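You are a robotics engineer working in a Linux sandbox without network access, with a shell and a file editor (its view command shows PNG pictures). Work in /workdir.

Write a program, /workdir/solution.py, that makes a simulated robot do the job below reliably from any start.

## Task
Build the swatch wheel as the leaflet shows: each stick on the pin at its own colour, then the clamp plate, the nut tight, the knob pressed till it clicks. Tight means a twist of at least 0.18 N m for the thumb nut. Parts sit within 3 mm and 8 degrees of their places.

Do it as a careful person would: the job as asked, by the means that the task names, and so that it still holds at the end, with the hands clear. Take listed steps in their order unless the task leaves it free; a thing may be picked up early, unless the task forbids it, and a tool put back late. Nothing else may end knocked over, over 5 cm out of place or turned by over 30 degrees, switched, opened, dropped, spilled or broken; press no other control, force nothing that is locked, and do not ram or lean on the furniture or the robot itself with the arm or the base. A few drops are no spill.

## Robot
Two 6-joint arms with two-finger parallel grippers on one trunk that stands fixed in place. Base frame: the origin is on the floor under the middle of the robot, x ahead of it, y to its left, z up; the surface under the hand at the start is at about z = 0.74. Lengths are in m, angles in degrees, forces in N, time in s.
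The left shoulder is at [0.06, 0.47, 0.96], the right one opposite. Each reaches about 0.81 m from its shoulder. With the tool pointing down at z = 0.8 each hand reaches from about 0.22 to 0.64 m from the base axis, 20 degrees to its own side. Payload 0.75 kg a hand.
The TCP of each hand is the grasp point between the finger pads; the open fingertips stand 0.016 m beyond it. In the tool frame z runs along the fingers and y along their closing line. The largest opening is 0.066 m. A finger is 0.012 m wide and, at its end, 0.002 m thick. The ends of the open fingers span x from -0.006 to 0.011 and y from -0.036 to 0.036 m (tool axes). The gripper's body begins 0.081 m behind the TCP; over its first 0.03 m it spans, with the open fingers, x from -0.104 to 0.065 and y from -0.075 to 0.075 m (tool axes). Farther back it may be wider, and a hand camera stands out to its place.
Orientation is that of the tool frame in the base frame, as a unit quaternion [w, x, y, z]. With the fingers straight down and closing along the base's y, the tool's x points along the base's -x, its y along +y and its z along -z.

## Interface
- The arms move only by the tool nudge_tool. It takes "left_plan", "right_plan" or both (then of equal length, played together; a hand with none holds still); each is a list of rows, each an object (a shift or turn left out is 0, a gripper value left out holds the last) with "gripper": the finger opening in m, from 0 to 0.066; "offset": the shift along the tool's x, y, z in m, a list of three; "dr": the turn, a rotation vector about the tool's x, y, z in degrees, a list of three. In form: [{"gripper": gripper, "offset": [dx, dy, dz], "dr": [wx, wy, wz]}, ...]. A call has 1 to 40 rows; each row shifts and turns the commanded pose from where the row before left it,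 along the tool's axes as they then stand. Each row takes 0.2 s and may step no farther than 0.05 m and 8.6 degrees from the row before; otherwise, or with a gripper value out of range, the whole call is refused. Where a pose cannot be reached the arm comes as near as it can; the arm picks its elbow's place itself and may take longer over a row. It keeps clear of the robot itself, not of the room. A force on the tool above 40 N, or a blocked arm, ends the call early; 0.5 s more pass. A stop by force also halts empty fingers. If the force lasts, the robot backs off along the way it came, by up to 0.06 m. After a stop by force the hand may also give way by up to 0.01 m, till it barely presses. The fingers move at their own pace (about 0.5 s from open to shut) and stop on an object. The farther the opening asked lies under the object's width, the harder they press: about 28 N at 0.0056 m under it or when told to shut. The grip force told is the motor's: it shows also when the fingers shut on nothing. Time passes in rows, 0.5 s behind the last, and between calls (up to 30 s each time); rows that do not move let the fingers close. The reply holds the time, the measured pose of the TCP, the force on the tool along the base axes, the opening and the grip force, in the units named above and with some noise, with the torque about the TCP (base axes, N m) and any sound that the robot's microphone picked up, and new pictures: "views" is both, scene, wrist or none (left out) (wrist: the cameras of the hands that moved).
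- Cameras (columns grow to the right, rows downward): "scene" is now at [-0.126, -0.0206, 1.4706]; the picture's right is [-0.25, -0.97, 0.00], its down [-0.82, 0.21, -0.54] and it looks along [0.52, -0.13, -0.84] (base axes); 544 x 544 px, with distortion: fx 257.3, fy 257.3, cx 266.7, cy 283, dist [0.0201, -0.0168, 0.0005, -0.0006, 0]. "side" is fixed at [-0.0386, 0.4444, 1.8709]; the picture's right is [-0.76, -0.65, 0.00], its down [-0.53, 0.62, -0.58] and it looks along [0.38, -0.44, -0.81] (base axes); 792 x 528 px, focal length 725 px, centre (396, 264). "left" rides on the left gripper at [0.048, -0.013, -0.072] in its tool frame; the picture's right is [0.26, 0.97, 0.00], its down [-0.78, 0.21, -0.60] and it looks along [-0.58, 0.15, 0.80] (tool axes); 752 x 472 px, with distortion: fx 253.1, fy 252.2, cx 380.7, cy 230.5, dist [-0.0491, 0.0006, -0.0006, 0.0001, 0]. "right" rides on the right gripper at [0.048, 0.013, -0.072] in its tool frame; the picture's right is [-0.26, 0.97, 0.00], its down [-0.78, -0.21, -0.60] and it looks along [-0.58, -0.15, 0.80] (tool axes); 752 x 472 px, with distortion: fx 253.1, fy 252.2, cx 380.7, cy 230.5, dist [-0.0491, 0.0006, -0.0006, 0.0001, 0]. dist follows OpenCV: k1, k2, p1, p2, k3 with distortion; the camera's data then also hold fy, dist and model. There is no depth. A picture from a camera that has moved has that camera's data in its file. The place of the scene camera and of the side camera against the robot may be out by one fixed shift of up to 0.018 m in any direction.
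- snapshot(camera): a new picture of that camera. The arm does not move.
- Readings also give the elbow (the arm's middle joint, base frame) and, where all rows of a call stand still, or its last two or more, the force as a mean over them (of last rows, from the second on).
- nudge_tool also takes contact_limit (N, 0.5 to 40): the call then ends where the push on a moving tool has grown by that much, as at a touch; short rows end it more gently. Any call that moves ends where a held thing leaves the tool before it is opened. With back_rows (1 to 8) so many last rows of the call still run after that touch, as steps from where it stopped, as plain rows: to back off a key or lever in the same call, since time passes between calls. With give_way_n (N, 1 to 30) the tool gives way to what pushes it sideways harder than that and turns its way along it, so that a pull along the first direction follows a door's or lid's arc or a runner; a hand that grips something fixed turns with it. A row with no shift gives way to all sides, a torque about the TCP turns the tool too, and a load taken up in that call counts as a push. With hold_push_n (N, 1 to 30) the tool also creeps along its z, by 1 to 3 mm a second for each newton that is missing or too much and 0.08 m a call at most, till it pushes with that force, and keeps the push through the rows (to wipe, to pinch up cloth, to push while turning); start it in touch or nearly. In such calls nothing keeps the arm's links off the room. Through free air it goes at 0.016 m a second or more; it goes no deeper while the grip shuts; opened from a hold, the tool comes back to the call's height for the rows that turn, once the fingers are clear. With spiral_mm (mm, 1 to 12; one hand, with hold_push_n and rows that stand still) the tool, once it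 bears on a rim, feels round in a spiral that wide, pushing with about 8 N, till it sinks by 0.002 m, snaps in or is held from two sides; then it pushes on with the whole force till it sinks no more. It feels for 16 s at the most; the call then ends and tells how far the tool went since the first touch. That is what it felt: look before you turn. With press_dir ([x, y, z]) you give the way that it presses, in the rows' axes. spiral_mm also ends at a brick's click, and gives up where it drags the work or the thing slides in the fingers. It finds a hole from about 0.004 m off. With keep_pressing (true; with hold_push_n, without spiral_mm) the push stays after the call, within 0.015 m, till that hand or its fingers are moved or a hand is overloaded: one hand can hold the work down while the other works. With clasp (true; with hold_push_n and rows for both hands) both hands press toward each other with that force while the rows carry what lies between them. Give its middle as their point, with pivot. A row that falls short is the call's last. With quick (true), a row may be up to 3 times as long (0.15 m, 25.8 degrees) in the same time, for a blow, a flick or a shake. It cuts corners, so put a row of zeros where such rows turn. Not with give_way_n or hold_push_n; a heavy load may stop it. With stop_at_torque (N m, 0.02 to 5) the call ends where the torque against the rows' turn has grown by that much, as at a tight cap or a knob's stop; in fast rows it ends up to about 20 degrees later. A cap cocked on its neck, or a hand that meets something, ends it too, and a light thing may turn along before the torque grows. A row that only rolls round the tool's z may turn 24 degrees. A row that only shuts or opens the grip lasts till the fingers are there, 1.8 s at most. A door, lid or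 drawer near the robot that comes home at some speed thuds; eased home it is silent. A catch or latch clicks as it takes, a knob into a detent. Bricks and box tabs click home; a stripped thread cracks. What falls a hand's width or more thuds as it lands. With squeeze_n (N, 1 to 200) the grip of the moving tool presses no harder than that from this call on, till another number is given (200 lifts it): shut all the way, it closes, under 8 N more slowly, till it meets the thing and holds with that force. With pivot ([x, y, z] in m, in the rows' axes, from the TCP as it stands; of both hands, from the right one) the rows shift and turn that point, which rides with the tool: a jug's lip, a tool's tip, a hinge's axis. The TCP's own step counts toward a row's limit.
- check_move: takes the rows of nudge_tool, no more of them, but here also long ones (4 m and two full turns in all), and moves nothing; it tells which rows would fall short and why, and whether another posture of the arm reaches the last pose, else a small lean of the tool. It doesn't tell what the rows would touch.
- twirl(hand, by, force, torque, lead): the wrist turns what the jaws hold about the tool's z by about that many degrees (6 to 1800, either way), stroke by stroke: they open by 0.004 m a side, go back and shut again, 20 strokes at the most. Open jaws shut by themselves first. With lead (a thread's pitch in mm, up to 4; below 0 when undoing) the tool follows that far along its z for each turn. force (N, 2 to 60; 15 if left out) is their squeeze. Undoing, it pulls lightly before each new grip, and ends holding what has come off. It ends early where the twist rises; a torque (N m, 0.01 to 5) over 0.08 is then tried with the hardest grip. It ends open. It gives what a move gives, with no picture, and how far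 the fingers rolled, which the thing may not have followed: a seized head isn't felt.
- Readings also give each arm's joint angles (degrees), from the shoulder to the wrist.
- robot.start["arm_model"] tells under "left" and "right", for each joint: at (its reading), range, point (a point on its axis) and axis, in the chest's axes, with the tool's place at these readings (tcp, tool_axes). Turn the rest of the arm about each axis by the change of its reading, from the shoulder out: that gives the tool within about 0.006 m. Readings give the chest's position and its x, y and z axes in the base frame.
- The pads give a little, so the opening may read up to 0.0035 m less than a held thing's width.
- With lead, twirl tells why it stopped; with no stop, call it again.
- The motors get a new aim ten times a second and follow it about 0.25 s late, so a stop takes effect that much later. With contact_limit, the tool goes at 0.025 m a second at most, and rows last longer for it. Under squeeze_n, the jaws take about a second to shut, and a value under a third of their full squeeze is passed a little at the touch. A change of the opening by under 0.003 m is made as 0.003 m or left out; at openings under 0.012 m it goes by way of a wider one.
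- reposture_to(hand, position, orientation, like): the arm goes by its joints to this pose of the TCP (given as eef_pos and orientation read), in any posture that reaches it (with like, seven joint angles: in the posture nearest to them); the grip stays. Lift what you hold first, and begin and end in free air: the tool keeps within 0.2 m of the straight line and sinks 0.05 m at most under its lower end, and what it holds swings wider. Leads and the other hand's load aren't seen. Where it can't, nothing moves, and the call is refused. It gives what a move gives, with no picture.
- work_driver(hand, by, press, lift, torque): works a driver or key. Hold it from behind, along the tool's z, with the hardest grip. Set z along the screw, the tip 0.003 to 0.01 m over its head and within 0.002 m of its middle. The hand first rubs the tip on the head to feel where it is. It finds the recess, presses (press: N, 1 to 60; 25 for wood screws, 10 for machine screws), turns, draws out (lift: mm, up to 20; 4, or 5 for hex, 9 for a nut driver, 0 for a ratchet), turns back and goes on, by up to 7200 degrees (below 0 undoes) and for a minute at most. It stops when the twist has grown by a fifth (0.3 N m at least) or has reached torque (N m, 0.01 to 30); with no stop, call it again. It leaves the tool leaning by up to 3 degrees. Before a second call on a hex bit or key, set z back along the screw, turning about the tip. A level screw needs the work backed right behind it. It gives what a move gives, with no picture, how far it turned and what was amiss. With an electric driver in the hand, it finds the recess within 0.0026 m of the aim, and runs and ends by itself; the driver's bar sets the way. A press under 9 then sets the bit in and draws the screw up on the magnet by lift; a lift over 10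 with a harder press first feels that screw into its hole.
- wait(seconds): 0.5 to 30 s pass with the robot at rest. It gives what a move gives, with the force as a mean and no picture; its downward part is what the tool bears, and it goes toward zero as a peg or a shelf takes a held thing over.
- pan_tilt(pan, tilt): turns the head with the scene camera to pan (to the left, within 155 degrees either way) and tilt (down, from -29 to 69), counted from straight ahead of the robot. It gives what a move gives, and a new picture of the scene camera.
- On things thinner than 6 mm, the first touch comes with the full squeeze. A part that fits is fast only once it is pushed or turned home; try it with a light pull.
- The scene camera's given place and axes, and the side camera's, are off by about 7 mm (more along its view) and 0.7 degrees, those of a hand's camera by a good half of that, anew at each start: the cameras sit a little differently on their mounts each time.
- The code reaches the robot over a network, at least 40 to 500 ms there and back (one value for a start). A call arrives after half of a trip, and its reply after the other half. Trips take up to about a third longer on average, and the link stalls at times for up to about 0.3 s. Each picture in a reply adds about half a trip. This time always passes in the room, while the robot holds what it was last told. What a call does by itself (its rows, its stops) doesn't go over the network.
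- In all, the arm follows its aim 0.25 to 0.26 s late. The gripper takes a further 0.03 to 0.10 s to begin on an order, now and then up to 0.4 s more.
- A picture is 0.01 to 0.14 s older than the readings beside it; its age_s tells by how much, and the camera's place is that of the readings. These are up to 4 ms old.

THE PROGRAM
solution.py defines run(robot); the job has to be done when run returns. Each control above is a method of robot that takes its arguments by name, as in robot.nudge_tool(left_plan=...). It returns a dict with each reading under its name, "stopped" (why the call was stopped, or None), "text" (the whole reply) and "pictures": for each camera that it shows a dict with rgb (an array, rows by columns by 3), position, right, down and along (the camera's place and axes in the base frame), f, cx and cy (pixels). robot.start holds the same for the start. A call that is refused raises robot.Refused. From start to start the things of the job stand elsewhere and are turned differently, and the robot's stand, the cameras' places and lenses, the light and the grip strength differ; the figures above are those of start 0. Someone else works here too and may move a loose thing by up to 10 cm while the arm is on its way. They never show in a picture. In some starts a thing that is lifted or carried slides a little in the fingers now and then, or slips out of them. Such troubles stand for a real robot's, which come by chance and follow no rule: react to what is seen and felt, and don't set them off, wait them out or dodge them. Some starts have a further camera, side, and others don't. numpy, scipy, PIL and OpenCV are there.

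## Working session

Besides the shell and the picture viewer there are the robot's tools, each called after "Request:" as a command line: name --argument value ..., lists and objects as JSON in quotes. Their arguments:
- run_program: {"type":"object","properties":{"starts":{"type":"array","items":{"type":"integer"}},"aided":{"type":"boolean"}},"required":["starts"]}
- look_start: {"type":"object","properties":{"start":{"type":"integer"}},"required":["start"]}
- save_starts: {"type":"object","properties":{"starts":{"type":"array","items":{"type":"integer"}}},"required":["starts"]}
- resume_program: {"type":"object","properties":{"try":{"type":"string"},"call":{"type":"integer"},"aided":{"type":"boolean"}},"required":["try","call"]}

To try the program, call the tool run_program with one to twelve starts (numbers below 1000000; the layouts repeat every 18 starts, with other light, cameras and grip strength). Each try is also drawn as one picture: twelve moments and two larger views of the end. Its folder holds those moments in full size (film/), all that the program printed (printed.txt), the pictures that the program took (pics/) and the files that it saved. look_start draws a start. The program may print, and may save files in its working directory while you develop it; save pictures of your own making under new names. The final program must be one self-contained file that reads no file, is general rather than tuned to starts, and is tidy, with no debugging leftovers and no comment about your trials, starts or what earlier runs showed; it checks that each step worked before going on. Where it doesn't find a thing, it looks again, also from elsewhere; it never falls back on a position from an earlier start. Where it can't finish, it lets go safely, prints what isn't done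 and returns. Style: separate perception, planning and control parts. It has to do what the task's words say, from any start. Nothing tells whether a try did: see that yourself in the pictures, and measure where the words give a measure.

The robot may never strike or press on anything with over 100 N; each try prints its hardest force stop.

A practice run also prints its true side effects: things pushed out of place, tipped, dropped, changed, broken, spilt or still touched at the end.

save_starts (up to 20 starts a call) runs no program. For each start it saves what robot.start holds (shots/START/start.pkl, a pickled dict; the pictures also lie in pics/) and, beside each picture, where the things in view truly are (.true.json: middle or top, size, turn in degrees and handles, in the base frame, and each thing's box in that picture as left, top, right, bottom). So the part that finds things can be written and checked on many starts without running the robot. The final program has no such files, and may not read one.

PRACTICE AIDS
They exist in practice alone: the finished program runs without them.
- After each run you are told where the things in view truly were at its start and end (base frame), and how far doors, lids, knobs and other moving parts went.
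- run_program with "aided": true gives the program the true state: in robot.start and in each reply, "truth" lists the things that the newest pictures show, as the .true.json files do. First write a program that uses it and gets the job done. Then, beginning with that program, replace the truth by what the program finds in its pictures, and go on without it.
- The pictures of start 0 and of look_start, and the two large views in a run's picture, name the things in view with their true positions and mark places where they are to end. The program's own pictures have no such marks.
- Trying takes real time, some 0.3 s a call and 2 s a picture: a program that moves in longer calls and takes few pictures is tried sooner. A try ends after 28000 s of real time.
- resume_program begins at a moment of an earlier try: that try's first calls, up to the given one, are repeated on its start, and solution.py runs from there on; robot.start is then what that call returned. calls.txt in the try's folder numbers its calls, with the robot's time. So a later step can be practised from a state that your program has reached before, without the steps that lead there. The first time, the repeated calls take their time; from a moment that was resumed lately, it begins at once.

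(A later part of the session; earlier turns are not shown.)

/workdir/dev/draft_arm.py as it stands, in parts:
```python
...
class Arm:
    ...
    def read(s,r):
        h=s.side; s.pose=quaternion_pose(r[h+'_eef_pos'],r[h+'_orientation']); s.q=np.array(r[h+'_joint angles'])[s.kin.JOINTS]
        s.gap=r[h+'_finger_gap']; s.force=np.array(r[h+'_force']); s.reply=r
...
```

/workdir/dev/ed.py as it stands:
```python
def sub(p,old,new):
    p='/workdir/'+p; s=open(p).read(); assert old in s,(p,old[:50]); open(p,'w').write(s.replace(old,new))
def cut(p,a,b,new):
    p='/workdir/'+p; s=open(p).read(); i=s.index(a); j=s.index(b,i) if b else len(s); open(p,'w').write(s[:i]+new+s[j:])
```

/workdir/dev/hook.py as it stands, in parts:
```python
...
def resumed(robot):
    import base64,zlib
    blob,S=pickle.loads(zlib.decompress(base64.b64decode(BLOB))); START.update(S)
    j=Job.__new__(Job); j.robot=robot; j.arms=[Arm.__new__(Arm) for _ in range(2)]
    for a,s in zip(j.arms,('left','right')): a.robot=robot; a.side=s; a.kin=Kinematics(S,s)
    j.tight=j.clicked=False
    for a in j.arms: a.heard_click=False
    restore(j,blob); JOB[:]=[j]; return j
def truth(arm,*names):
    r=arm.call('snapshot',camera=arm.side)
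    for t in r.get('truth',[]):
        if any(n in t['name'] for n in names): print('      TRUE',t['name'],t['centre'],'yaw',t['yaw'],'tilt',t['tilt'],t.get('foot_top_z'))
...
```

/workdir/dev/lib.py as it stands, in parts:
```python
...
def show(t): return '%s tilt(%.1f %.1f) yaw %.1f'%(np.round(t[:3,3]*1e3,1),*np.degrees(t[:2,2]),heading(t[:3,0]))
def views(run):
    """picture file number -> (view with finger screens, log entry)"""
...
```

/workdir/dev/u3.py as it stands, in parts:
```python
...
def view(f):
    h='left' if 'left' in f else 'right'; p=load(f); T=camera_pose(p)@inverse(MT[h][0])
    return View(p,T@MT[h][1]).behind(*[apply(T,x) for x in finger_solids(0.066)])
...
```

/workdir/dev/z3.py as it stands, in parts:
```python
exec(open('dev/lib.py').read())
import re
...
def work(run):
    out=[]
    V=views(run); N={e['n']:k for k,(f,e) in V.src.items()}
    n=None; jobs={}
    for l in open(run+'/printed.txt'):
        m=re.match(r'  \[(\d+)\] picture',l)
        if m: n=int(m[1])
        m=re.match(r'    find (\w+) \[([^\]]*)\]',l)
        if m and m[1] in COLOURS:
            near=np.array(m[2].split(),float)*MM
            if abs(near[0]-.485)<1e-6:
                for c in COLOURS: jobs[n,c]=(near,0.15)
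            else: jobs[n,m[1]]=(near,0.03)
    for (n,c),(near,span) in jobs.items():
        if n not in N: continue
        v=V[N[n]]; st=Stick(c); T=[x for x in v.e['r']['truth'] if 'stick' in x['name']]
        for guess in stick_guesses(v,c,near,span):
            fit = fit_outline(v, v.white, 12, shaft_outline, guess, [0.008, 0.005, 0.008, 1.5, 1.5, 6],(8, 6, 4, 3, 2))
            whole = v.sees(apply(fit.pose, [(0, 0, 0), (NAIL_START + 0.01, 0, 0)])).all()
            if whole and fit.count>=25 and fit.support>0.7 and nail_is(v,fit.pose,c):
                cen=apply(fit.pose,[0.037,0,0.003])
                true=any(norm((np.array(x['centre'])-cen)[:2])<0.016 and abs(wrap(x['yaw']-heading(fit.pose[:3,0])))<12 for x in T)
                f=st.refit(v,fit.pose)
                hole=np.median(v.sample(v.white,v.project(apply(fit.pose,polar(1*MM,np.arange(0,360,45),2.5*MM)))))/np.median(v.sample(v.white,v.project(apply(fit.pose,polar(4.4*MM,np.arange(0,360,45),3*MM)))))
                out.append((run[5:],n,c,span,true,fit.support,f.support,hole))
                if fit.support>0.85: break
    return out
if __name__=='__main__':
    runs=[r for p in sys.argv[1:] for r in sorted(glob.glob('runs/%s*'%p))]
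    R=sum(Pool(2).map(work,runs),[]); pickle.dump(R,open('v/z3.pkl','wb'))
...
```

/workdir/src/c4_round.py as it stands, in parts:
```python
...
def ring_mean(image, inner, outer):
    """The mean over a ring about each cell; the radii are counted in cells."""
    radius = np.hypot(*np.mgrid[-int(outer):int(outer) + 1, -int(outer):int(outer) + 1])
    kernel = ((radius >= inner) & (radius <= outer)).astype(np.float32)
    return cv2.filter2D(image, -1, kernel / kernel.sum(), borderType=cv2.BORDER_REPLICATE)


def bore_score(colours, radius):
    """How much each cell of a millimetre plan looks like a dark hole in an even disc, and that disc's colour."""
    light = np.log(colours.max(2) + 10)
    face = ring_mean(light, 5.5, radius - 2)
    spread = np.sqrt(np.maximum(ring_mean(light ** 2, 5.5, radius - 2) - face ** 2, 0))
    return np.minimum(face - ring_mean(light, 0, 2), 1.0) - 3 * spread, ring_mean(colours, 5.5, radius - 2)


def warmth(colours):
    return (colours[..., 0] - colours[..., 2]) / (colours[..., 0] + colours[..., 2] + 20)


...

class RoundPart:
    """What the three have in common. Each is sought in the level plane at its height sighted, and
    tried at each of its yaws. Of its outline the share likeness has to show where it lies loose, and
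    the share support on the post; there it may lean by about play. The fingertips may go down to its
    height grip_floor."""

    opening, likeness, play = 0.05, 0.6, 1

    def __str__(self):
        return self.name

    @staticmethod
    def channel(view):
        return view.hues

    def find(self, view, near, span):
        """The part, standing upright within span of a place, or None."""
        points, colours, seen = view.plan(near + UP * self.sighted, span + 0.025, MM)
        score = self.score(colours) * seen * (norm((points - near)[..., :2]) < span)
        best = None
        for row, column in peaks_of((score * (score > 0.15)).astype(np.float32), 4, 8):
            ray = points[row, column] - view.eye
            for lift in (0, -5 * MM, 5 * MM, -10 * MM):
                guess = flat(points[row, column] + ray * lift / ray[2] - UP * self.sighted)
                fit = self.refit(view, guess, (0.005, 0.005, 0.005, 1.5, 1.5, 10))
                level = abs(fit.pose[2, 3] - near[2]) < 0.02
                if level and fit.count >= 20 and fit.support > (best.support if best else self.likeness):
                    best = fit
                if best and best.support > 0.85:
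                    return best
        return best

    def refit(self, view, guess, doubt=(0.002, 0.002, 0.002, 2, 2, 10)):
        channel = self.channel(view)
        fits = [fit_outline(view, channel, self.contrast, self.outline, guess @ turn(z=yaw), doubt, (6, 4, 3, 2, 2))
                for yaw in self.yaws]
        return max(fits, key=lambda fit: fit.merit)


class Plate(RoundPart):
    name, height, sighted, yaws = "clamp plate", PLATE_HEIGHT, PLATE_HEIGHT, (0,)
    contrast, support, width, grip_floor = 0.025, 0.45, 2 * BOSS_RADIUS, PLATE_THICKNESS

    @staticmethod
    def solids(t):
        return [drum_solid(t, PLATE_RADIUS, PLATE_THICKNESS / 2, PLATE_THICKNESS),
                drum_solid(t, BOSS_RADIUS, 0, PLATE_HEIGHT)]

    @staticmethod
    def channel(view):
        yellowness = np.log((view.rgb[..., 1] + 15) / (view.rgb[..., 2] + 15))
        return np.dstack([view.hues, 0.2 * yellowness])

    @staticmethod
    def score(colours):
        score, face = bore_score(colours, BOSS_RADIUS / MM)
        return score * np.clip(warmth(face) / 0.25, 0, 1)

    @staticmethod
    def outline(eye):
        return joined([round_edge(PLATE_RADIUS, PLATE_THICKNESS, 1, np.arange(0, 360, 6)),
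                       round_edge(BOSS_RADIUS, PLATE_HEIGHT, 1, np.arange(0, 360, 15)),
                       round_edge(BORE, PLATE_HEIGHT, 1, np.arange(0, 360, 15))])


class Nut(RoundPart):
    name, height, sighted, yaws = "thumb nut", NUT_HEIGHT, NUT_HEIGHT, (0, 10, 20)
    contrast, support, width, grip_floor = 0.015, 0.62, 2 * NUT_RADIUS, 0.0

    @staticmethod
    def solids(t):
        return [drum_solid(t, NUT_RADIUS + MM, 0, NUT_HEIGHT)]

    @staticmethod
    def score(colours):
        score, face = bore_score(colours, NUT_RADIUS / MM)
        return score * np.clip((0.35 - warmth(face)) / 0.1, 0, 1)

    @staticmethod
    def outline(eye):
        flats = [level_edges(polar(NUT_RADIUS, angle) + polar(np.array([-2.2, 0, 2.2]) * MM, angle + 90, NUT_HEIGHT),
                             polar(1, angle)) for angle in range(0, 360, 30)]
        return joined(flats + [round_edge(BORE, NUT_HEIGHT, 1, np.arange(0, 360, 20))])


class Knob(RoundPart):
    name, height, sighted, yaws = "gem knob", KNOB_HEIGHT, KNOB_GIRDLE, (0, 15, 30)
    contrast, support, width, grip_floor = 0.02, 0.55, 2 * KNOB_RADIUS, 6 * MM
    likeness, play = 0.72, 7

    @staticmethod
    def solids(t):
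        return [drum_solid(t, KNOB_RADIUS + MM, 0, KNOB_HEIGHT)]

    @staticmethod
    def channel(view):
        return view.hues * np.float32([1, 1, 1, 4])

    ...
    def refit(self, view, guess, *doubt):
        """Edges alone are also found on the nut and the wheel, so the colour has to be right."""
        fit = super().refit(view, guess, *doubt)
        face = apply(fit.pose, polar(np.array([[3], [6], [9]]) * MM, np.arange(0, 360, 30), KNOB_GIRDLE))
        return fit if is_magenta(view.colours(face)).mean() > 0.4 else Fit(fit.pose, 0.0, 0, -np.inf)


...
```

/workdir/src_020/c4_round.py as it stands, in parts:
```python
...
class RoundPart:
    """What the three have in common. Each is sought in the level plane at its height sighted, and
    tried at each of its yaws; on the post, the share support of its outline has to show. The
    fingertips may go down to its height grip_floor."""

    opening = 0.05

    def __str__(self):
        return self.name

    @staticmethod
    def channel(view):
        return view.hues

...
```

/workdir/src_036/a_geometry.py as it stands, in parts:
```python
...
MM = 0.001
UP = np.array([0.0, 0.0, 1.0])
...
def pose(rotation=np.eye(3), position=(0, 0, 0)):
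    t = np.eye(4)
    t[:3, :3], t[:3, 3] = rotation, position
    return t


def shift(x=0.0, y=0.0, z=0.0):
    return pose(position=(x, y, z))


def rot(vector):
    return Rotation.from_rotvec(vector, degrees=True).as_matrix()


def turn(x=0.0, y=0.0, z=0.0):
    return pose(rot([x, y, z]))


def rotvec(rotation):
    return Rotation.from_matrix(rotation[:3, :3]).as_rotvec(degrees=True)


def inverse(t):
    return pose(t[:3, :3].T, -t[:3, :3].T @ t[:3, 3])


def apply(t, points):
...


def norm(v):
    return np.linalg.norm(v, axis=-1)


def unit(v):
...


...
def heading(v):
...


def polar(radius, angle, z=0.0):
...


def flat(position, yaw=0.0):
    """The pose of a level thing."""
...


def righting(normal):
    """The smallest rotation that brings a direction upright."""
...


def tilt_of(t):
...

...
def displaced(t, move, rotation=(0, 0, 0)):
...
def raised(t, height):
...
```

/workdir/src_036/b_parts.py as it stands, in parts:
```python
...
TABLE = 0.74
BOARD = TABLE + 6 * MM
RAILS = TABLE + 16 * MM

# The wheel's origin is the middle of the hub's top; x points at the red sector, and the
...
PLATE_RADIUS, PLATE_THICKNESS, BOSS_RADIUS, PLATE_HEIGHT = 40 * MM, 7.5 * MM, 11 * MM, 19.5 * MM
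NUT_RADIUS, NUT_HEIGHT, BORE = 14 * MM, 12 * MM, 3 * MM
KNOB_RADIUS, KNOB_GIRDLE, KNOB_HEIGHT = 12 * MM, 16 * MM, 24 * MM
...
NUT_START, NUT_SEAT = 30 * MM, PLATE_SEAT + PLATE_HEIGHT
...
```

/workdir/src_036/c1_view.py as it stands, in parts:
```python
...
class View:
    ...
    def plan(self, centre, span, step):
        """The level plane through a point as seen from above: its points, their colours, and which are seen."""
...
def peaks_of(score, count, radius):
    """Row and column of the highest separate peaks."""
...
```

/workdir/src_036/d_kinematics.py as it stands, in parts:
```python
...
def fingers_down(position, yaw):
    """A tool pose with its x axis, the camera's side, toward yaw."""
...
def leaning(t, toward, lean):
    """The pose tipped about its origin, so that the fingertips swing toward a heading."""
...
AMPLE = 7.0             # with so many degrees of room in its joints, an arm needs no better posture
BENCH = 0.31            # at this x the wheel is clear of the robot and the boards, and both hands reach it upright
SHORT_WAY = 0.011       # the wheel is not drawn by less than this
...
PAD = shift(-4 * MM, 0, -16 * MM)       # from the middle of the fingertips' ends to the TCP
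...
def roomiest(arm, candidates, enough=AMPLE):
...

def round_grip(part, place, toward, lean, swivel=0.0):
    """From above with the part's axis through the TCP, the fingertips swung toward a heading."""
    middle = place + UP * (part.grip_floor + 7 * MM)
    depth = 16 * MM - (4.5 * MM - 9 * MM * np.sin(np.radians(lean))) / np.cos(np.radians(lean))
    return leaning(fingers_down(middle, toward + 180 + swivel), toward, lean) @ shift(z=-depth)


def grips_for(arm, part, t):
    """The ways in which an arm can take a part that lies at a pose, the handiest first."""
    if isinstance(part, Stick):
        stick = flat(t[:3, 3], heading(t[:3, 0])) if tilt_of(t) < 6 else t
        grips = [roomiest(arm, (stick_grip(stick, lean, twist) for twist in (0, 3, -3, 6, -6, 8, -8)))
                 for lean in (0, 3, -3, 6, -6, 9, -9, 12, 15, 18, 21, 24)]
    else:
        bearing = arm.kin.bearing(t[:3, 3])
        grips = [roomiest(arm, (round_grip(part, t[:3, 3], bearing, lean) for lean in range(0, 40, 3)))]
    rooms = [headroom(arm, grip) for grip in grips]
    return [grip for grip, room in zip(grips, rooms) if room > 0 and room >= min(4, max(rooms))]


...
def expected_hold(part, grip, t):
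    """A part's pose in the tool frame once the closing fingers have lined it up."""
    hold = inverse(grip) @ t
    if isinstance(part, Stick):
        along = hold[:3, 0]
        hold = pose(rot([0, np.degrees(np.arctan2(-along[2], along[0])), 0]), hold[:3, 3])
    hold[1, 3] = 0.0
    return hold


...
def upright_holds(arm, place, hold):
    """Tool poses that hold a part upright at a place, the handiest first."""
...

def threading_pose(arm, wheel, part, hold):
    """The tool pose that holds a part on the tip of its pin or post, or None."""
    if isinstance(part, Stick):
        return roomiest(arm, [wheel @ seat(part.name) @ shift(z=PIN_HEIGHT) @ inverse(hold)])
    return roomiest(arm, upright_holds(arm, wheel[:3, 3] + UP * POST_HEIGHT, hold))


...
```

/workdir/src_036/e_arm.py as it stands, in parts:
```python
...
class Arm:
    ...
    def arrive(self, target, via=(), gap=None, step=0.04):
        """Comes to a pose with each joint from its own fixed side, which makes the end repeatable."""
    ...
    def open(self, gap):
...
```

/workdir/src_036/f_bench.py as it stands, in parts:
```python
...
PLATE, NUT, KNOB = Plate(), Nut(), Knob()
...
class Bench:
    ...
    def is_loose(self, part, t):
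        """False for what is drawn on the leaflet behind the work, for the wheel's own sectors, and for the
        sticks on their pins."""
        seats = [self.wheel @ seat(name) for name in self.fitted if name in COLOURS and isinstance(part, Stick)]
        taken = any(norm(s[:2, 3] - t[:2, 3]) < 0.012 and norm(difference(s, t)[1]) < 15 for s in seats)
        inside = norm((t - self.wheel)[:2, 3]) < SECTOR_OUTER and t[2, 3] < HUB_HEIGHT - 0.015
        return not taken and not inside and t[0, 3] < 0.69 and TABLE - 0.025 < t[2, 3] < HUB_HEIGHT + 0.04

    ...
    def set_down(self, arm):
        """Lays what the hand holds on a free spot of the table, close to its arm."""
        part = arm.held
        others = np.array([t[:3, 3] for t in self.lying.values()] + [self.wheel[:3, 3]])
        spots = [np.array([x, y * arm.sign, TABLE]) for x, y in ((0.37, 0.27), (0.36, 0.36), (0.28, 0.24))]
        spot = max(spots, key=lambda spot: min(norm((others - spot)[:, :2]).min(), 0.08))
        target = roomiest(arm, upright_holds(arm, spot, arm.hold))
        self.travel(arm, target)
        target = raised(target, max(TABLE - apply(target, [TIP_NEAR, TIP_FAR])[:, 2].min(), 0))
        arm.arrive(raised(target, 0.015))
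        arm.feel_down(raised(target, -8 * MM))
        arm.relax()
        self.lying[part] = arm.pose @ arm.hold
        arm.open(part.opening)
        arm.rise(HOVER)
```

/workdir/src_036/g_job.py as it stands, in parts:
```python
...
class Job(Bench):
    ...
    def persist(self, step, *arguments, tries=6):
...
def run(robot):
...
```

```bash
cd /workdir && python3 - <<'E'
exec(open('dev/ed.py').read())
cut('src/c4_round.py','def bore_score','def warmth','''def bore_score(colours):
    """How much each cell of a millimetre plan looks like a dark hole in an even face, and that face's colour."""
    light, ring = np.log(colours.max(2) + 10), (5.5, 8.5)
    face = ring_mean(light, *ring)
    spread = np.sqrt(np.maximum(ring_mean(light ** 2, *ring) - face ** 2, 0))
    return np.minimum(face - ring_mean(light, 0, 2), 1.0) - 3 * spread, ring_mean(colours, *ring)


''')
sub('src/c4_round.py','bore_score(colours, BOSS_RADIUS / MM)','bore_score(colours)')
sub('src/c4_round.py','bore_score(colours, NUT_RADIUS / MM)','bore_score(colours)')
cut('src/c4_round.py','class RoundPart:','    def refit(self, view, guess, doubt=(0.002','''class RoundPart:
    """What the three have in common. Each is sought in the level plane at its height sighted, and
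    tried at each of its yaws; on an edge it would lie at about its slant. Of its outline the share
    likeness has to show in a search, and the share support on the post; there it may lean by about
    play. The fingertips may go down to its height grip_floor."""

    opening, likeness, play = 0.05, 0.6, 1

    def __str__(self):
        return self.name

    @staticmethod
    def channel(view):
        return view.hues

    def guesses(self, view, near, span):
        """The likeliest poses about a place, first level and then slanted; and how far each may tilt."""
        points, colours, seen = view.plan(near + UP * self.sighted, span + 0.025, MM)
        score = self.score(colours) * seen * (norm((points - near)[..., :2]) < span) * (points[..., 0] < LEAFLET)
        tops = [points[peak] for peak in peaks_of((score * (score > 0.15)).astype(np.float32), 4, 8)]
        for top, lift in product(tops, (0, -5 * MM, 5 * MM, -10 * MM)):
            ray = top - view.eye
            yield flat(top + ray * lift / ray[2] - UP * self.sighted), 1.5
        for top, toward in product(tops, range(0, 360, 60) if self.slant else ()):
            yield pose(rot(polar(self.slant, toward)), top) @ shift(z=-self.sighted), 8

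    def find(self, view, near, span):
        """The part within span of a place, or None."""
        best, most = None, self.likeness if span > 0.05 else RoundPart.likeness
        for guess, tilt in self.guesses(view, near, span):
            fit = self.refit(view, guess, (0.005, 0.005, 0.005, tilt, tilt, 10))
            worth = fit.support - 0.1 * (tilt_of(guess) > 0)
            if worth > most and fit.count >= 20 and abs(fit.pose[2, 3] - near[2]) < 0.02:
                best, most = fit, worth
            if most > 0.85:
                break
        return best

''')
sub('src/c4_round.py','''    name, height, sighted, yaws = "clamp plate", PLATE_HEIGHT, PLATE_HEIGHT, (0,)''','''    name, sighted, yaws, slant = "clamp plate", PLATE_HEIGHT, (0,), 10''')
sub('src/c4_round.py','''    name, height, sighted, yaws = "thumb nut", NUT_HEIGHT, NUT_HEIGHT, (0, 10, 20)''','''    name, sighted, yaws, slant = "thumb nut", NUT_HEIGHT, (0, 10, 20), 18''')
sub('src/c4_round.py','''    name, height, sighted, yaws = "gem knob", KNOB_HEIGHT, KNOB_GIRDLE, (0, 15, 30)''','''    name, sighted, yaws, slant = "gem knob", KNOB_GIRDLE, (0, 15, 30), 0''')
sub('src/b_parts.py','RAILS = TABLE + 16 * MM\n','LEAFLET = 0.69          # beyond this x lies the leaflet, whose drawings look like the parts\n')
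sub('src/f_bench.py','t[0, 3] < 0.69','t[0, 3] < LEAFLET')
cut('src/d_kinematics.py','def round_grip','def grips_for','''def round_grip(part, t, toward, lean):
    """From above with the pads' middles on the part, and the fingertips swung toward a heading.

    A part that lies aslant is taken with the closing line square to its axis.
    """
    grip = leaning(fingers_down(apply(t, UP * (part.grip_floor + 7 * MM)), toward + 180), toward, lean)
    axis = (inverse(grip) @ t)[:3, 2]
    if abs(axis[1]) > 0.13:
        grip = grip @ turn(z=(heading(axis) + 90) % 180 - 90)
    depth = (4.5 - 5 * np.sin(np.radians(lean))) / np.cos(np.radians(lean)) * MM
    return grip @ shift(z=depth) @ PAD


''')
sub('src/d_kinematics.py','round_grip(part, t[:3, 3], bearing, lean) for lean in range(0, 40, 3)','round_grip(part, t, bearing, lean) for lean in range(0, MOST_LEAN, 3)')
sub('src/d_kinematics.py','''hold[:3, 3])
    hold[1, 3] = 0.0''','''hold[:3, 3])
    else:
        hold = displaced(hold, 0, [np.degrees(np.arctan(hold[1, 2] / hold[2, 2])), 0, 0])
    hold[1, 3] = 0.0''')
sub('src/d_kinematics.py','''BENCH = 0.31 ''','''MOST_LEAN = 40          # leaning farther, the hand's body would come down to the work
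BENCH = 0.31 ''')
sub('src/d_kinematics.py','''def threading_pose(arm, wheel, part, hold):
    """The tool pose that holds a part on the tip of its pin or post, or None."""
''','''def laying_pose(arm, spot, hold):
    """The tool pose that lays a part down level, or else tipped no more than it must be to fall flat; or None."""
    poses = [(t, rotvec(righting(-t[:3, 2]))) for t in upright_holds(arm, spot, hold)]
    return roomiest(arm, (displaced(t, 0, unit(upward) * max(norm(upward) - lean, 0))
                          for lean in (MOST_LEAN - 5, MOST_LEAN / 2) for t, upward in poses))


def threading_pose(arm, wheel, part, hold):
    """The tool pose that holds a part on the tip of its pin or post, or None."""
    if tilt_of(hold) < 180 - MOST_LEAN:
        return None
''')
sub('src/f_bench.py','roomiest(arm, upright_holds(arm, spot, arm.hold))','laying_pose(arm, spot, arm.hold)')
sub('src/f_bench.py','arm.arrive(raised(target, 0.015))\n        arm.feel_down','arm.arrive(raised(target, 0.02))\n        arm.feel_down')
sub('src/f_bench.py','''        self.lying[part] = arm.pose @ arm.hold
''','''        t = arm.pose @ arm.hold
        self.lying[part] = flat(t[:3, 3], heading(t[:3, 0]))
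''')
E
grep -n "RAILS\|\.height\b" src/*.py; cat > dev/z4.py <<'E'
exec(open('dev/lib.py').read())
import re
from multiprocessing import Pool
P={p.name:p for p in(Plate(),Nut(),Knob())}
def work(run):
    out=[]
    V=views(run); N={e['n']:k for k,(f,e) in V.src.items()}
    n=None; jobs={}
    for l in open(run+'/printed.txt'):
        m=re.match(r'  \[(\d+)\] picture',l)
        if m: n=int(m[1])
        m=re.match(r'    find ([\w ]+) \[([^\]]*)\] -> \[([^\]]*)\].* s([\d.]+) n',l)
        if m:
            near=np.array(m[2].split(),float)*MM
            survey=abs(near[2]-.75)<1e-6
            if survey:
                for c in P: jobs.setdefault((n,c),(near,0.15,None,0))
            if m[1] in P: jobs[n,m[1]]=(near,0.15 if survey or abs(near[2]-.746)<1e-6 else 0.03,np.array(m[3].split(),float)*MM,float(m[4]))
    for (n,c),(near,span,old,s) in jobs.items():
        if n not in N: continue
        v=V[N[n]]; t0=time.process_time(); f=P[c].find(v,near,span); dt=time.process_time()-t0
        T=[x for x in v.e['r']['truth'] if x['name']==c]
        d=None if f is None or old is None else norm(f.pose[:3,3]-old)*1e3
        if (f is None)!=(old is None) or (d and d>2) or (f and tilt_of(f.pose)>6): print(run[5:],n,c,span,'old',old,s,'new',f and show(f.pose),f and round(f.support,2),T and (T[0]['centre'],T[0]['tilt']),flush=True)
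        out.append(dt)
    return out
if __name__=='__main__':
    runs=[r for p in sys.argv[1:] for r in sorted(glob.glob('runs/%s*'%p))]
    R=sum(Pool(2).map(work,runs),[]); print(len(R),np.mean(R),np.max(R))
E
time OMP_NUM_THREADS=1 python3 dev/z4.py 028 034 036
```

```text
034_start121 479 gem knob 0.15 old None 0 new [ 567.2 -377.4  746.3] tilt(0.3 -0.6) yaw -13.3 0.9 ([0.57, -0.38, 0.758], 0)
034_start122 23 thumb nut 0.15 old [ 0.5615 -0.1034  0.7434] 0.83 new [ 562.9 -103.1  741.4] tilt(0.9 -1.0) yaw 22.7 0.83 ([0.573, -0.105, 0.752], 0)
034_start129 19 clamp plate 0.15 old None 0 new [621.8 222.8 756.3] tilt(-0.6 -0.6) yaw -0.0 0.9 ([0.627, 0.213, 0.756], 0)
034_start129 19 thumb nut 0.15 old None 0 new [461.9 319.6 753.7] tilt(0.1 0.3) yaw 14.2 0.7 ([0.625, -0.202, 0.752], 0)
034_start96 13 thumb nut 0.15 old [ 0.5915 -0.2694  0.7363] 0.87 new [ 588.  -269.   741.5] tilt(2.0 -0.4) yaw 13.9 0.89 ([0.6, -0.27, 0.752], 0)
034_start96 407 thumb nut 0.15 old None 0 new [ 601.7 -265.6  749.2] tilt(0.6 -0.3) yaw 14.6 0.89 ([0.6, -0.27, 0.752], 0)
036_start130 600 thumb nut 0.15 old [ 0.6606 -0.1698  0.7476] 0.61 new [ 662.9 -168.1  745.6] tilt(21.0 -0.1) yaw 11.8 0.98 ([0.671, -0.162, 0.749], 21)
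036_start130 608 thumb nut 0.15 old [ 0.7797 -0.1515  0.7367] 0.65 new [ 662.4 -169.   745.7] tilt(21.4 0.1) yaw 13.1 1.0 ([0.671, -0.162, 0.749], 21)
036_start130 610 thumb nut 0.15 old [ 0.6599 -0.166   0.7485] 0.61 new [ 663.4 -166.8  745.3] tilt(21.0 0.2) yaw 13.3 1.0 ([0.671, -0.162, 0.749], 21)
036_start130 618 thumb nut 0.15 old [ 0.7741 -0.1536  0.7411] 0.65 new [ 662.3 -168.8  745.6] tilt(21.4 0.0) yaw 13.2 1.0 ([0.671, -0.162, 0.749], 21)
036_start130 680 thumb nut 0.15 old [ 0.6598 -0.1631  0.7486] 0.65 new [ 662.9 -165.5  744.7] tilt(21.5 0.1) yaw 12.5 1.0 ([0.671, -0.162, 0.749], 21)
036_start132 589 thumb nut 0.15 old None 0 new [ 602.  -265.2  747.9] tilt(0.6 -0.0) yaw 14.7 0.93 ([0.6, -0.27, 0.752], 0)
036_start132 631 thumb nut 0.03 old [ 0.59  -0.335  0.747] 1.0 new None None ([0.589, -0.335, 0.752], 0)
036_start136 21 thumb nut 0.15 old None 0 new [614.  304.8 750.8] tilt(15.5 2.9) yaw 20.4 0.8 ([0.576, -0.181, 0.752], 0)
036_start136 400 clamp plate 0.03 old [0.6219 0.3535 0.7457] 0.9 new None None ([0.62, 0.354, 0.756], 0)
036_start140 453 clamp plate 0.03 old [0.622  0.3822 0.7459] 1.0 new [620.7 382.3 749.3] tilt(-0.3 -0.2) yaw -6.0 0.86 ([0.627, 0.385, 0.756], 0)
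036_start139 448 gem knob 0.15 old None 0 new [ 567.3 -378.3  744.1] tilt(-0.1 -0.8) yaw -14.1 0.9 ([0.57, -0.38, 0.758], 0)
368 0.2821496326983696 1.639877680999998
real	0m59.252s
user	1m51.812s
sys	0m0.815s
```

```bash
cd /workdir && for p in "thumb nut" "clamp plate"; do grep -h "find $p" runs/02[6-9]*/printed.txt runs/03[46]*/printed.txt | python3 -c "
import sys,re,numpy as np
a=[];b=[]
for l in sys.stdin:
    s=float(re.search(r' s([\d.]+) n',l)[1]); (a if '750.]' in l.split('->')[0] else b).append(s)
print(sorted(a)[:25]); print(sorted(b)[:25])"; done
```

```text
[0.78, 0.81, 0.83, 0.83, 0.83, 0.85, 0.85, 0.85, 0.87, 0.87, 0.87, 0.89, 0.89, 0.89, 0.9, 0.91, 0.91, 0.91, 0.91, 0.93, 0.93, 0.93, 0.93, 0.93, 0.93]
[0.61, 0.61, 0.65, 0.65, 0.65, 0.74, 0.8, 0.83, 0.85, 0.85, 0.91, 0.93, 0.94, 0.94, 0.94, 0.96, 0.98, 0.98, 0.98, 0.98, 0.98, 1.0, 1.0, 1.0, 1.0]
[0.67, 0.67, 0.69, 0.69, 0.69, 0.7, 0.7, 0.7, 0.71, 0.72, 0.72, 0.73, 0.73, 0.73, 0.74, 0.74, 0.74, 0.75, 0.75, 0.76, 0.76, 0.76, 0.76, 0.76, 0.77]
[0.66, 0.67, 0.72, 0.73, 0.74, 0.74, 0.75, 0.75, 0.76, 0.76, 0.76, 0.77, 0.78, 0.79, 0.82, 0.82, 0.83, 0.84, 0.84, 0.85, 0.85, 0.86, 0.86, 0.86, 0.86]
```

```bash
cd /workdir && python3 - <<'E'
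exec(open('dev/ed.py').read())
sub('src/c4_round.py','''        """The part within span of a place, or None."""
        best, most = None, self.likeness if span > 0.05 else RoundPart.likeness''','''        """The part within span of a place, or None; less of its outline will do just where it is expected."""
        best, most = None, self.likeness if span > 0.05 else 0.6''')
sub('src/c4_round.py','0.1 * (tilt_of(guess) > 0)','0.12 * (tilt_of(guess) > 1)')
sub('src/c4_round.py','opening, likeness, play = 0.05, 0.6, 1','opening = 0.05')
sub('src/c4_round.py','''    contrast, support, width, grip_floor = 0.025, 0.45, 2 * BOSS_RADIUS, PLATE_THICKNESS
''','''    contrast, likeness, support, play = 0.025, 0.6, 0.45, 1
    width, grip_floor = 2 * BOSS_RADIUS, PLATE_THICKNESS
''')
sub('src/c4_round.py','''    contrast, support, width, grip_floor = 0.015, 0.62, 2 * NUT_RADIUS, 0.0
''','''    contrast, likeness, support, play = 0.015, 0.72, 0.62, 1
    width, grip_floor = 2 * NUT_RADIUS, 0.0
''')
sub('src/c4_round.py','''    contrast, support, width, grip_floor = 0.02, 0.55, 2 * KNOB_RADIUS, 6 * MM
    likeness, play = 0.72, 7
''','''    contrast, likeness, support, play = 0.02, 0.72, 0.55, 7
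    width, grip_floor = 2 * KNOB_RADIUS, 6 * MM
''')
E
cat dev/rs.sh dev/xd.sh; cat > dev/x_nut.py <<'E'
def run(robot):
    j=resumed(robot)
    try:
        j.persist(j.put_on_post, NUT, NUT_START)
        truth(j.working,'nut')
    except Mishap as m: print('Stopping',m)
E
dev/rs.sh 036_start130 472 dev/x_nut.py
```

```text
#!/bin/bash
# rs.sh RUN n exp.py : development build that resumes with the state logged at call n
cd /workdir; python3 - $1 $2 > /tmp/blob.py <<'P'
import pickle,sys,base64,re,zlib
run,n=sys.argv[1],int(sys.argv[2])
L=pickle.load(open(f'runs/{run}/log.pkl','rb')); e=[e for e in L if e['n']==n][0]
S=pickle.load(open('shots/0/start.pkl','rb')); S={k:S[k] for k in('arm_model','chest axes','chest position')}
S=[e for e in L if e.get('S')][0]['S'] if any(e.get('S') for e in L) else {k:v for k,v in pickle.load(open('shots/%d/start.pkl'%(int(re.search(r'start(\d+)',run)[1])%18),'rb')).items() if k in S}
print('\nBLOB=%r\nFIRST=%d\n'%(base64.b64encode(zlib.compress(pickle.dumps((e['state'],S)))),n))
P
cat src/*.py /tmp/blob.py $3 dev/hook.py > solution.py; python3 -c "import ast;ast.parse(open('solution.py').read())"
#!/bin/bash
cd /workdir; sed "s/DIST/$3/; s/ANG/$4/" dev/xd.tpl > /tmp/xd.py; dev/rs.sh $1 $2 /tmp/xd.py
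```

Request:
resume_program --try "036_start130" --call 472 --aided true

```text
start 130: the program ran to its end; ended at 702 s after 60 calls; force stops 0; side effects: none; picture: runs/037_start130/film.png
truly, at the start (base frame, m): swatch wheel base middle [0.57, -0.015, 0.784], turned -88.0 degrees; swatch stick middle [0.508, -0.256, 0.759], turned -179.0 degrees; swatch stick middle [0.496, 0.295, 0.759], turned 180.0 degrees; swatch stick middle [0.507, -0.186, 0.759], turned -179.0 degrees; swatch stick middle [0.496, 0.225, 0.759], turned 180.0 degrees; swatch stick middle [0.509, -0.326, 0.759], turned -179.0 degrees; swatch stick middle [0.496, 0.33, 0.759], turned 180.0 degrees; swatch stick middle [0.507, -0.221, 0.759], turned -179.0 degrees; swatch stick middle [0.496, 0.19, 0.759], turned 180.0 degrees; swatch stick middle [0.508, -0.291, 0.759], turned -179.0 degrees; swatch stick middle [0.496, 0.26, 0.759], turned 180.0 degrees; clamp plate middle [0.627, 0.232, 0.756], turned 88.0 degrees; thumb nut middle [0.62, -0.188, 0.752], turned -152.0 degrees; gem knob middle [0.576, -0.41, 0.752], turned -26.0 degrees; right swatch board middle [0.557, -0.256, 0.748], turned -89.0 degrees; left swatch board middle [0.545, 0.26, 0.748], turned -90.0 degrees
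truly, at the end (base frame, m): swatch wheel base middle [0.309, 0.002, 0.784], turned -96.0 degrees; swatch stick middle [0.378, -0.005, 0.786], turned -6.0 degrees; swatch stick middle [0.36, -0.044, 0.786], turned -42.0 degrees; swatch stick middle [0.323, -0.066, 0.786], turned -79.0 degrees; swatch stick middle [0.281, -0.061, 0.786], turned -113.0 degrees; swatch stick middle [0.249, -0.032, 0.786], turned -150.0 degrees; swatch stick middle [0.24, 0.009, 0.786], turned 174.0 degrees; swatch stick middle [0.257, 0.048, 0.786], turned 138.0 degrees; swatch stick middle [0.294, 0.07, 0.786], turned 103.0 degrees; swatch stick middle [0.337, 0.066, 0.786], turned 66.0 degrees; swatch stick middle [0.368, 0.037, 0.786], turned 31.0 degrees; clamp plate middle [0.309, 0.002, 0.797], turned 49.0 degrees; thumb nut middle [0.309, 0.002, 0.818], turned -94.0 degrees; gem knob middle [0.576, -0.41, 0.752], turned -26.0 degrees; left swatch board middle [0.545, 0.26, 0.748], turned -90.0 degrees; right swatch board middle [0.557, -0.256, 0.748], turned -89.0 degrees
 tw 0.01
  [525] picture
    held_pose thumb nut True -> [ 3.5 -0.1 19.8] tilt(-0.1 0.1) yaw -166.9
    find_wheel True -> [306.6  -2.9 783.8] tilt(0.1 0.2) yaw -5.8 s0.92 n132
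    offset right -> [-0.2  0.2 -7.9]
  [526 697] r 3 [307.7   0.7 836.2] e [ 0.1 -0.3  0.1  0.2 -0.3 -0.1] q [62 44 66  0 69  0] F [2.0, 1.8, 4.5] g 26.2 33 tw 0.05
  [527 698] r 2 [308.2   0.6 832.2] e [ 0.1 -0.4  0.2  0.3 -0.3 -0.2] q [62 44 66  0 69  0] F [3.1, 3.2, 4.7] g 26.0 33 tw 0.01
  [528 699] r 1 [308.3   0.6 832.3] e [ 0.2 -0.4  0.2  0.2 -0.3 -0.1] q [62 44 66  0 69  0] F [0.0, 1.7, 0.6] g 37.1 0 tw 0.02
  [529 701] r 5 [307.2   0.1 866. ] e [ 0.1 -2.7 -0.7  0.1 -0.1 -0.1] q [62 42 64  0 74  0] F [-0.1, -0.1, -6.1] g 37.1 0 tw 0.05
  [530 702] r 1 [307.1   2.4 869.6] e [ 0.  -2.4 -0.6  0.   0.2 -0.1] q [62 41 64  0 74  0] F [5.5, 10.2, -2.4] g 66.0 0 tw 0.03
  [531] picture
    find_wheel True -> [306.5  -2.9 783.5] tilt(0.1 0.2) yaw -5.9 s0.91 n177
    height_on_post thumb nut -> 0.030906454882450918
  [532] picture
      TRUE thumb nut [0.309, 0.002, 0.818] yaw -94.0 tilt 0 [0.812, 0.824]
cpu 4
```

```bash
cd /workdir && grep -v '^ *$' runs/037_start130/printed.txt | cut -c1-150 | head -70
```

```text
# put_on_post thumb nut
# take right thumb nut
  [473 629] r 7 [ 618.2 -193.2  807.1] e [ 0.1 -0.1 -0.9  0.2  0.3  0.3] q [27 59 43  0 65  0] F [4.6, 1.5, 2.6] g 66.0 0 tw 0.07
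  [474] picture
    find thumb nut [ 617.6 -193.3  747.1] -> [ 664.  -167.3  745. ] tilt(21.4 0.1) yaw 14.7 s1.00 n54
  [475 631] r 5 [ 603.7 -199.5  873.2] e [ 0.1 -2.6 -0.7 -0.1  0.3  0.2] q [27 50 47  0 70  0] F [17.7, 9.3, -1.4] g 66.0 0 tw -0.01
  [476 632] r repost [ 662.8 -170.2  876.1] e None q [27 51 50  0 45 13] F [2.6, 1.7, 3.2] g 66.0 0 tw 0.05
  [477 634] r 8 [ 664.  -169.5  804.6] e [ 0.1 -0.7  0.2  0.4 -0.3 -0.1] q [27 57 52  0 36 13] F [-1.1, -1.4, 2.9] g 66.0 0 tw 0.06
  [478] picture
    find thumb nut [ 664.  -167.3  745. ] -> [ 664.8 -167.3  745.4] tilt(21.4 0.3) yaw 12.9 s1.00 n54
  [479 637] r 7 [ 664.5 -170.3  784.8] e [ 0.1 -0.4 -0.1  0.3 -0.2  0.2] q [27 59 53  0 34 12] F [3.8, 1.8, 3.3] g 50.0 0 tw 0.04
  [480 638] r 6 [ 662.2 -170.8  766.5] e [ 0.1 -0.3 -0.8  0.5  0.1 -0.2] q [27 61 53  0 32 12] F [-3.5, -1.9, 2.9] g 50.0 0 tw 0.09
  [481 639] r 1 [ 661.8 -170.4  766.1] e [ 0.1 -0.3 -0.8  0.   0.1  0.2] q [27 61 53  0 32 12] F [-11.8, -7.2, 5.2] g 27.4 33 tw 0.00
  [482 641] r 4 [ 661.  -170.2  790.6] e [ 0.1 -3.2  0.  -0.2  0.2  0.3] q [27 58 53  0 35 12] F [15.9, 7.8, -5.9] g 27.4 33 tw -0.03
  [483] picture
    held_pose thumb nut False -> [ 8.2  0.7 19.8] tilt(-46.0 -0.0) yaw -170.7
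# set_down right
  [484 643] r 5 [ 660.8 -170.5  868.3] e [ 0.1 -3.4 -0.2 -0.2 -0.2  0.1] q [27 52 50  0 46 12] F [-0.7, 0.1, -5.5] g 27.4 33 tw -0.06
  [485 645] r repost [ 379.3 -279.9  879.8] e None q [  13   16  114   41   62 -123] F [8.4, 2.6, -4.1] g 27.4 33 tw -0.05
  [486 648] r 10 [ 378.2 -279.3  780.5] e [ 0.1 -0.2  0.2  0.3 -0.   0.4] q [  14   30  116   48   51 -136] F [2.4, -0.4, 2.2] g 27.4 33 tw 0.10
  [487 649] r 2 [ 377.7 -279.3  779.7] e [ 0.1 -0.1  0.1  0.4 -0.1 -0.1] q [  14   30  116   48   51 -136] F [2.8, -1.1, 4.6] g 27.4 33 tw 0.06
  [488 650] r 2 [ 376.8 -279.1  776.6] e [ 0.  -0.2 -0.1  0.3  0.1 -0.1] q [  14   30  116   48   50 -136] F [1.8, -0.6, 3.0] g 27.4 33 tw 0.07
  [489 651] r 2 [ 376.5 -279.1  774.6] e [ 0.  -0.2 -0.1  0.2  0.  -0. ] q [  14   31  116   48   50 -137] F [-0.4, -0.3, 3.3] g 27.4 33 tw 0.02
  [490 652] r 2 [ 376.6 -279.   772.4] e [-0.  -0.3 -0.1  0.2  0.2  0. ] q [  14   31  116   49   50 -137] F [0.8, -0.1, 3.8] g 27.4 33 tw 0.05
  [491 653] r 2 [ 376.2 -278.8  770.6] e [-0.  -0.3 -0.1  0.1  0.1 -0. ] q [  14   31  116   49   50 -137] F [-1.2, -0.5, 3.3] g 27.4 33 tw 0.04
  [492 654] r 2 [ 376.  -278.6  769.1] e [-0.1 -0.2 -0.1  0.2  0.1 -0. ] q [  14   32  116   49   49 -137] F [-0.1, -1.1, 3.9] g 27.4 32 tw 0.02
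  [493 655] r 2 [ 375.9 -278.5  767.4] e [-0.1 -0.2 -0.2  0.2  0.1 -0. ] q [  14   32  116   49   49 -138] F [-0.6, -1.1, 3.5] g 27.4 33 tw 0.03
  [494 656] r 2 [ 374.8 -278.7  765.4] e [-0.1 -0.2 -0.2  0.4  0.  -0.2] q [  14   32  116   49   49 -138] F [-1.9, -1.0, 3.5] g 27.4 33 tw 0.05
  [495 657] r 2 [ 374.9 -278.6  764.6] e [-0.1 -0.  -0.2  0.3 -0.1 -0.1] q [  14   32  116   49   49 -138] F [-4.1, -2.6, 7.6] g 27.4 33 tw 0.08
  [496 658] r 2 [ 374.9 -278.6  764.6] e [-0.1 -1.5 -0.3  0.3  0.  -0.6] q [  14   32  116   49   49 -138] F [-2.5, -1.6, -1.0] g 27.4 33 tw 0.00
  [497 659] r 1 [ 375.5 -277.8  765. ] e [-0.1 -1.5 -0.3 -0.1  0.  -0. ] q [  14   32  116   49   49 -138] F [4.3, 0.7, -3.5] g 50.3 0 tw 0.03
  [498 660] r 5 [ 376.6 -277.8  807.5] e [ 0.  -2.1 -0.   0.2  0.2  0.1] q [  14   25  116   45   53 -132] F [4.0, 0.8, -6.2] g 50.3 0 tw -0.01
Trying again: the thumb nut sat badly in the fingers
# recover
  [499 662] r 1 [ 376.5 -277.8  807.5] e [ 0.  -2.1 -0.2  0.   0.4  0.3] q [  14   25  116   46   53 -132] F [1.0, 0.4, 0.5] g 58.3 0 tw -0.03
  [500 664] r 5 [ 379.1 -277.3  841.8] e [-0.1 -2.  -0.4  0.1  0.1 -0. ] q [  14   20  115   43   56 -128] F [-0.9, 1.0, -5.7] g 58.3 0 tw -0.02
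# put_on_post thumb nut
# take right thumb nut
  [501 665] r 5 [ 381.5 -277.2  877.8] e [-0.  -2.2 -0.5 -0.1  0.3  0.4] q [  14   16  114   40   61 -124] F [-1.0, -0.2, -5.0] g 58.3 0 tw 0.00
  [502 668] r repost [ 376.2 -272.4  879. ] e None q [ 32  12 111   0  56   1] F [0.5, 0.7, -5.3] g 58.3 0 tw -0.03
  [503 670] r 8 [ 376.7 -271.5  803. ] e [ 0.1 -0.3 -0.1  0.2  0.2  0.4] q [ 32  21 115   0  43   0] F [1.9, 1.3, 4.0] g 66.0 0 tw 0.10
  [504] picture
    find thumb nut [ 372.5 -274.7  743.7] -> [ 370.7 -273.6  741.4] tilt(0.8 0.5) yaw 18.9 s1.00 n54
  [505 672] r 7 [ 374.7 -270.4  779.1] e [ 0.  -0.2  0.   0.2 -0.1 -0.1] q [ 33  25 115   0  39   1] F [2.1, 0.7, 3.5] g 50.0 0 tw -0.05
  [506 674] r 6 [ 374.4 -270.1  763.1] e [-0.  -0.2  0.   0.2 -0.1 -0.2] q [ 33  27 115   0  37   1] F [3.0, 1.4, 4.6] g 50.0 0 tw -0.01
  [507 675] r 2 [ 374.5 -270.   760. ] e [-0.  -0.2  0.1  0.2 -0.1 -0.2] q [ 33  28 115   0  36   1] F [2.1, 0.8, 3.5] g 50.0 0 tw -0.04
  [508 676] r 1 [ 374.4 -269.8  759.9] e [ 0.1 -0.2  0.1 -0.4 -0.1  0.5] q [ 33  28 115   1  36   0] F [-1.1, 0.4, 6.4] g 27.0 33 tw 0.01
  [509 677] r 5 [ 375.1 -269.3  792.6] e [ 0.1 -2.1 -0.8 -0.2  0.3  0.1] q [ 33  23 115   1  41   0] F [-2.0, -1.1, -6.1] g 26.2 33 tw 0.01
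  [510] picture
    held_pose thumb nut False -> [ 3.9 -0.1 19.3] tilt(-0.9 0.2) yaw -166.9
  [511 679] r 4 [ 374.3 -269.6  880.2] e [ 0.  -1.5 -1.1 -0.1  0.2  0.2] q [ 33  11 112   1  55   0] F [-0.3, 0.5, -6.4] g 26.2 33 tw 0.02
  [512 681] r repost [310.6   3.6 873.8] e None q [62 42 62  0 75  0] F [-7.3, -12.7, -1.2] g 26.2 33 tw -0.06
  [513] picture
    held_pose thumb nut False -> [ 3.8 -0.1 19.4] tilt(-0.9 0.4) yaw -166.9
    find_wheel True -> [306.3  -3.  784.1] tilt(0.1 0.1) yaw -5.8 s0.92 n143
# thread right
  [514 684] r 8 [308.8  -0.3 855.2] e [ 0.2 -0.2 -0.3  0.2  0.2  0.3] q [62 42 66  1 71  0] F [1.7, 1.0, 3.3] g 26.2 33 tw 0.06
  [515] picture
    held_pose thumb nut False -> [ 3.8 -0.  19.2] tilt(-0.5 -0.0) yaw -166.9
    find_wheel True -> [306.5  -3.1 783.9] tilt(0.1 0.1) yaw -5.8 s0.91 n136
    offset right -> [ 0.5 -0.3  6. ]
  [516 686] r 7 [308.1  -1.6 852.1] e [ 0.2 -0.4 -0.3  0.2 -0.1  0.2] q [62 42 65  0 72  0] F [1.8, 3.0, 2.8] g 26.2 33 tw 0.06
  [517 688] r 7 [307.9  -0.1 852.1] e [ 0.2 -0.5 -0.   0.2 -0.1  0.1] q [62 43 65  0 72  0] F [-2.1, -3.8, 2.1] g 26.2 33 tw 0.03
  [518 689] r 2 [307.6  -0.4 851.2] e [ 0.1 -0.5  0.1  0.2 -0.4  0.1] q [62 43 65  0 72  0] F [-0.4, -0.7, 3.1] g 26.2 33 tw 0.05
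  [519 690] r 2 [307.9   0.4 849.9] e [ 0.1 -0.5  0.1  0.2 -0.2  0. ] q [62 43 65  0 71  0] F [2.2, 2.3, 4.7] g 26.2 33 tw 0.04
  [520 691] r 2 [307.8   0.5 848.6] e [ 0.1 -0.5  0.2  0.2 -0.3  0. ] q [62 43 65  0 71  0] F [1.6, 1.7, 4.0] g 26.2 33 tw 0.06
  [521 692] r 2 [307.9   0.5 847.2] e [ 0.1 -0.4  0.2  0.2 -0.4 -0.1] q [62 43 65  0 71  0] F [1.9, 2.8, 3.4] g 26.2 33 tw 0.08
  [522 693] r 2 [307.8   0.5 845.7] e [ 0.1 -0.4  0.2  0.2 -0.4 -0.1] q [62 43 65  0 71  0] F [3.1, 3.1, 2.9] g 26.2 33 tw 0.02
  [523 694] r 2 [307.6   0.5 844.1] e [ 0.1 -0.4  0.2  0.2 -0.4 -0.1] q [62 43 65  0 71  0] F [2.5, 2.7, 3.7] g 26.2 33 tw 0.04
  [524 695] r 2 [307.9   0.5 841.7] e [ 0.1 -0.4  0.2  0.2 -0.4  0. ] q [62 43 65  0 70  0] F [1.8, 1.6, 3.9] g 26.2 33 tw 0.01
```

```bash
cd /workdir && cat dev/xd.tpl && dev/xd.sh 034_start120 440 115 45
```

```text
def run(robot):
    j=resumed(robot); arm=j.working; part=arm.held
    t=threading_pose(arm,j.wheel,part,arm.hold)
    arm.swing(overhead(arm,displaced(t,polar(DIST*MM,ANG))))
    arm.send([{"gripper":0.04}]); arm.close()
    truth(arm,'plate')
    j.recover()
    try: j.persist(j.put_on_post, PLATE, PLATE_SEAT)
    except Mishap as m: print('Stopping',m)
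    j.clear_hands()
```

Request:
resume_program --try "034_start120" --call 440 --aided true

```text
start 120: the program ran to its end; ended at 669 s after 51 calls; force stops 0; side effects: none; picture: runs/038_start120/film.png
truly, at the start (base frame, m): swatch wheel base middle [0.57, -0.039, 0.784], turned 162.0 degrees; swatch stick middle [0.506, -0.27, 0.759], turned -179.0 degrees; swatch stick middle [0.495, 0.293, 0.759], turned -177.0 degrees; swatch stick middle [0.504, -0.2, 0.759], turned -179.0 degrees; swatch stick middle [0.499, 0.223, 0.759], turned -177.0 degrees; swatch stick middle [0.507, -0.34, 0.759], turned -179.0 degrees; swatch stick middle [0.493, 0.328, 0.759], turned -177.0 degrees; swatch stick middle [0.505, -0.235, 0.759], turned -179.0 degrees; swatch stick middle [0.501, 0.188, 0.759], turned -177.0 degrees; swatch stick middle [0.506, -0.305, 0.759], turned -179.0 degrees; swatch stick middle [0.497, 0.258, 0.759], turned -177.0 degrees; clamp plate middle [0.613, 0.29, 0.756], turned 98.0 degrees; thumb nut middle [0.614, -0.207, 0.752], turned 21.0 degrees; gem knob middle [0.578, -0.276, 0.758], turned 7.0 degrees; left swatch board middle [0.546, 0.261, 0.748], turned -87.0 degrees; right swatch board middle [0.555, -0.269, 0.748], turned -89.0 degrees
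truly, at the end (base frame, m): swatch wheel base middle [0.305, -0.005, 0.784], turned 161.0 degrees; swatch stick middle [0.283, -0.07, 0.786], turned -109.0 degrees; swatch stick middle [0.249, -0.045, 0.786], turned -144.0 degrees; swatch stick middle [0.236, -0.005, 0.786], turned 179.0 degrees; swatch stick middle [0.25, 0.036, 0.786], turned 143.0 degrees; swatch stick middle [0.284, 0.061, 0.786], turned 107.0 degrees; swatch stick middle [0.327, 0.06, 0.786], turned 72.0 degrees; swatch stick middle [0.408, -0.049, 0.743], turned -10.0 degrees; swatch stick middle [0.374, -0.006, 0.786], turned 0.0 degrees; swatch stick middle [0.361, -0.046, 0.786], turned -37.0 degrees; swatch stick middle [0.326, -0.071, 0.786], turned -72.0 degrees; clamp plate middle [0.305, -0.005, 0.797], turned 33.0 degrees; thumb nut middle [0.614, -0.207, 0.752], turned 21.0 degrees; gem knob middle [0.578, -0.276, 0.758], turned 7.0 degrees; right swatch board middle [0.555, -0.269, 0.748], turned -89.0 degrees; left swatch board middle [0.546, 0.261, 0.748], turned -87.0 degrees
4] F [2.5, -2.9, 3.5] g 21.0 33 tw 0.03
  [484 661] l 2 [306.8  -2.5 812.1] e [ 0.2 -0.3  0.1  0.2 -0.2 -0. ] q [61 46 66  4 69 -4] F [1.5, -3.1, 4.9] g 21.0 33 tw 0.03
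  [485 662] l 1 [306.   -1.8 811.1] e [ 0.1 -0.3 -0.1  0.2 -0.2 -0.1] q [61 46 66  4 69 -4] F [2.3, -3.1, 4.9] g 31.1 0 tw -0.00
  [486 664] l 5 [306.2   0.  844.4] e [ 0.2 -2.6 -1.1 -0.1  0.3  0.2] q [61 43 65  4 74 -3] F [-0.2, 1.0, -4.7] g 30.8 0 tw -0.01
  [487 665] l 1 [305.9   0.1 844.7] e [ 0.1 -2.6 -1.  -0.   0.1  0.1] q [61 43 65  4 74 -3] F [0.5, -0.1, -4.9] g 65.8 0 tw -0.02
  [488] picture
    find_wheel True -> [305.1   0.7 783.7] tilt(0.1 -0.1) yaw -109.1 s0.93 n163
    height_on_post clamp plate -> 0.0029077454186943186
# recover
  [489 666] l 1 [305.9   0.1 844.7] e [ 0.1 -2.6 -1.  -0.   0.1  0.1] q [61 43 65  4 74 -3] F [-1.0, 1.9, -5.1] g 65.8 0 tw -0.03
  [490 667] l 3 [306.6   0.8 874.4] e [ 0.2 -2.6 -0.7  0.   0.1  0. ] q [61 41 62  4 78 -3] F [-0.3, 1.2, -4.9] g 65.8 0 tw -0.02
  [491 669] l repost [352.2 459.  902.2] e None q [ -1  -3 125   5  59  -4] F [8.4, -1.6, 0.1] g 65.8 0 tw -0.02
cpu 4
```

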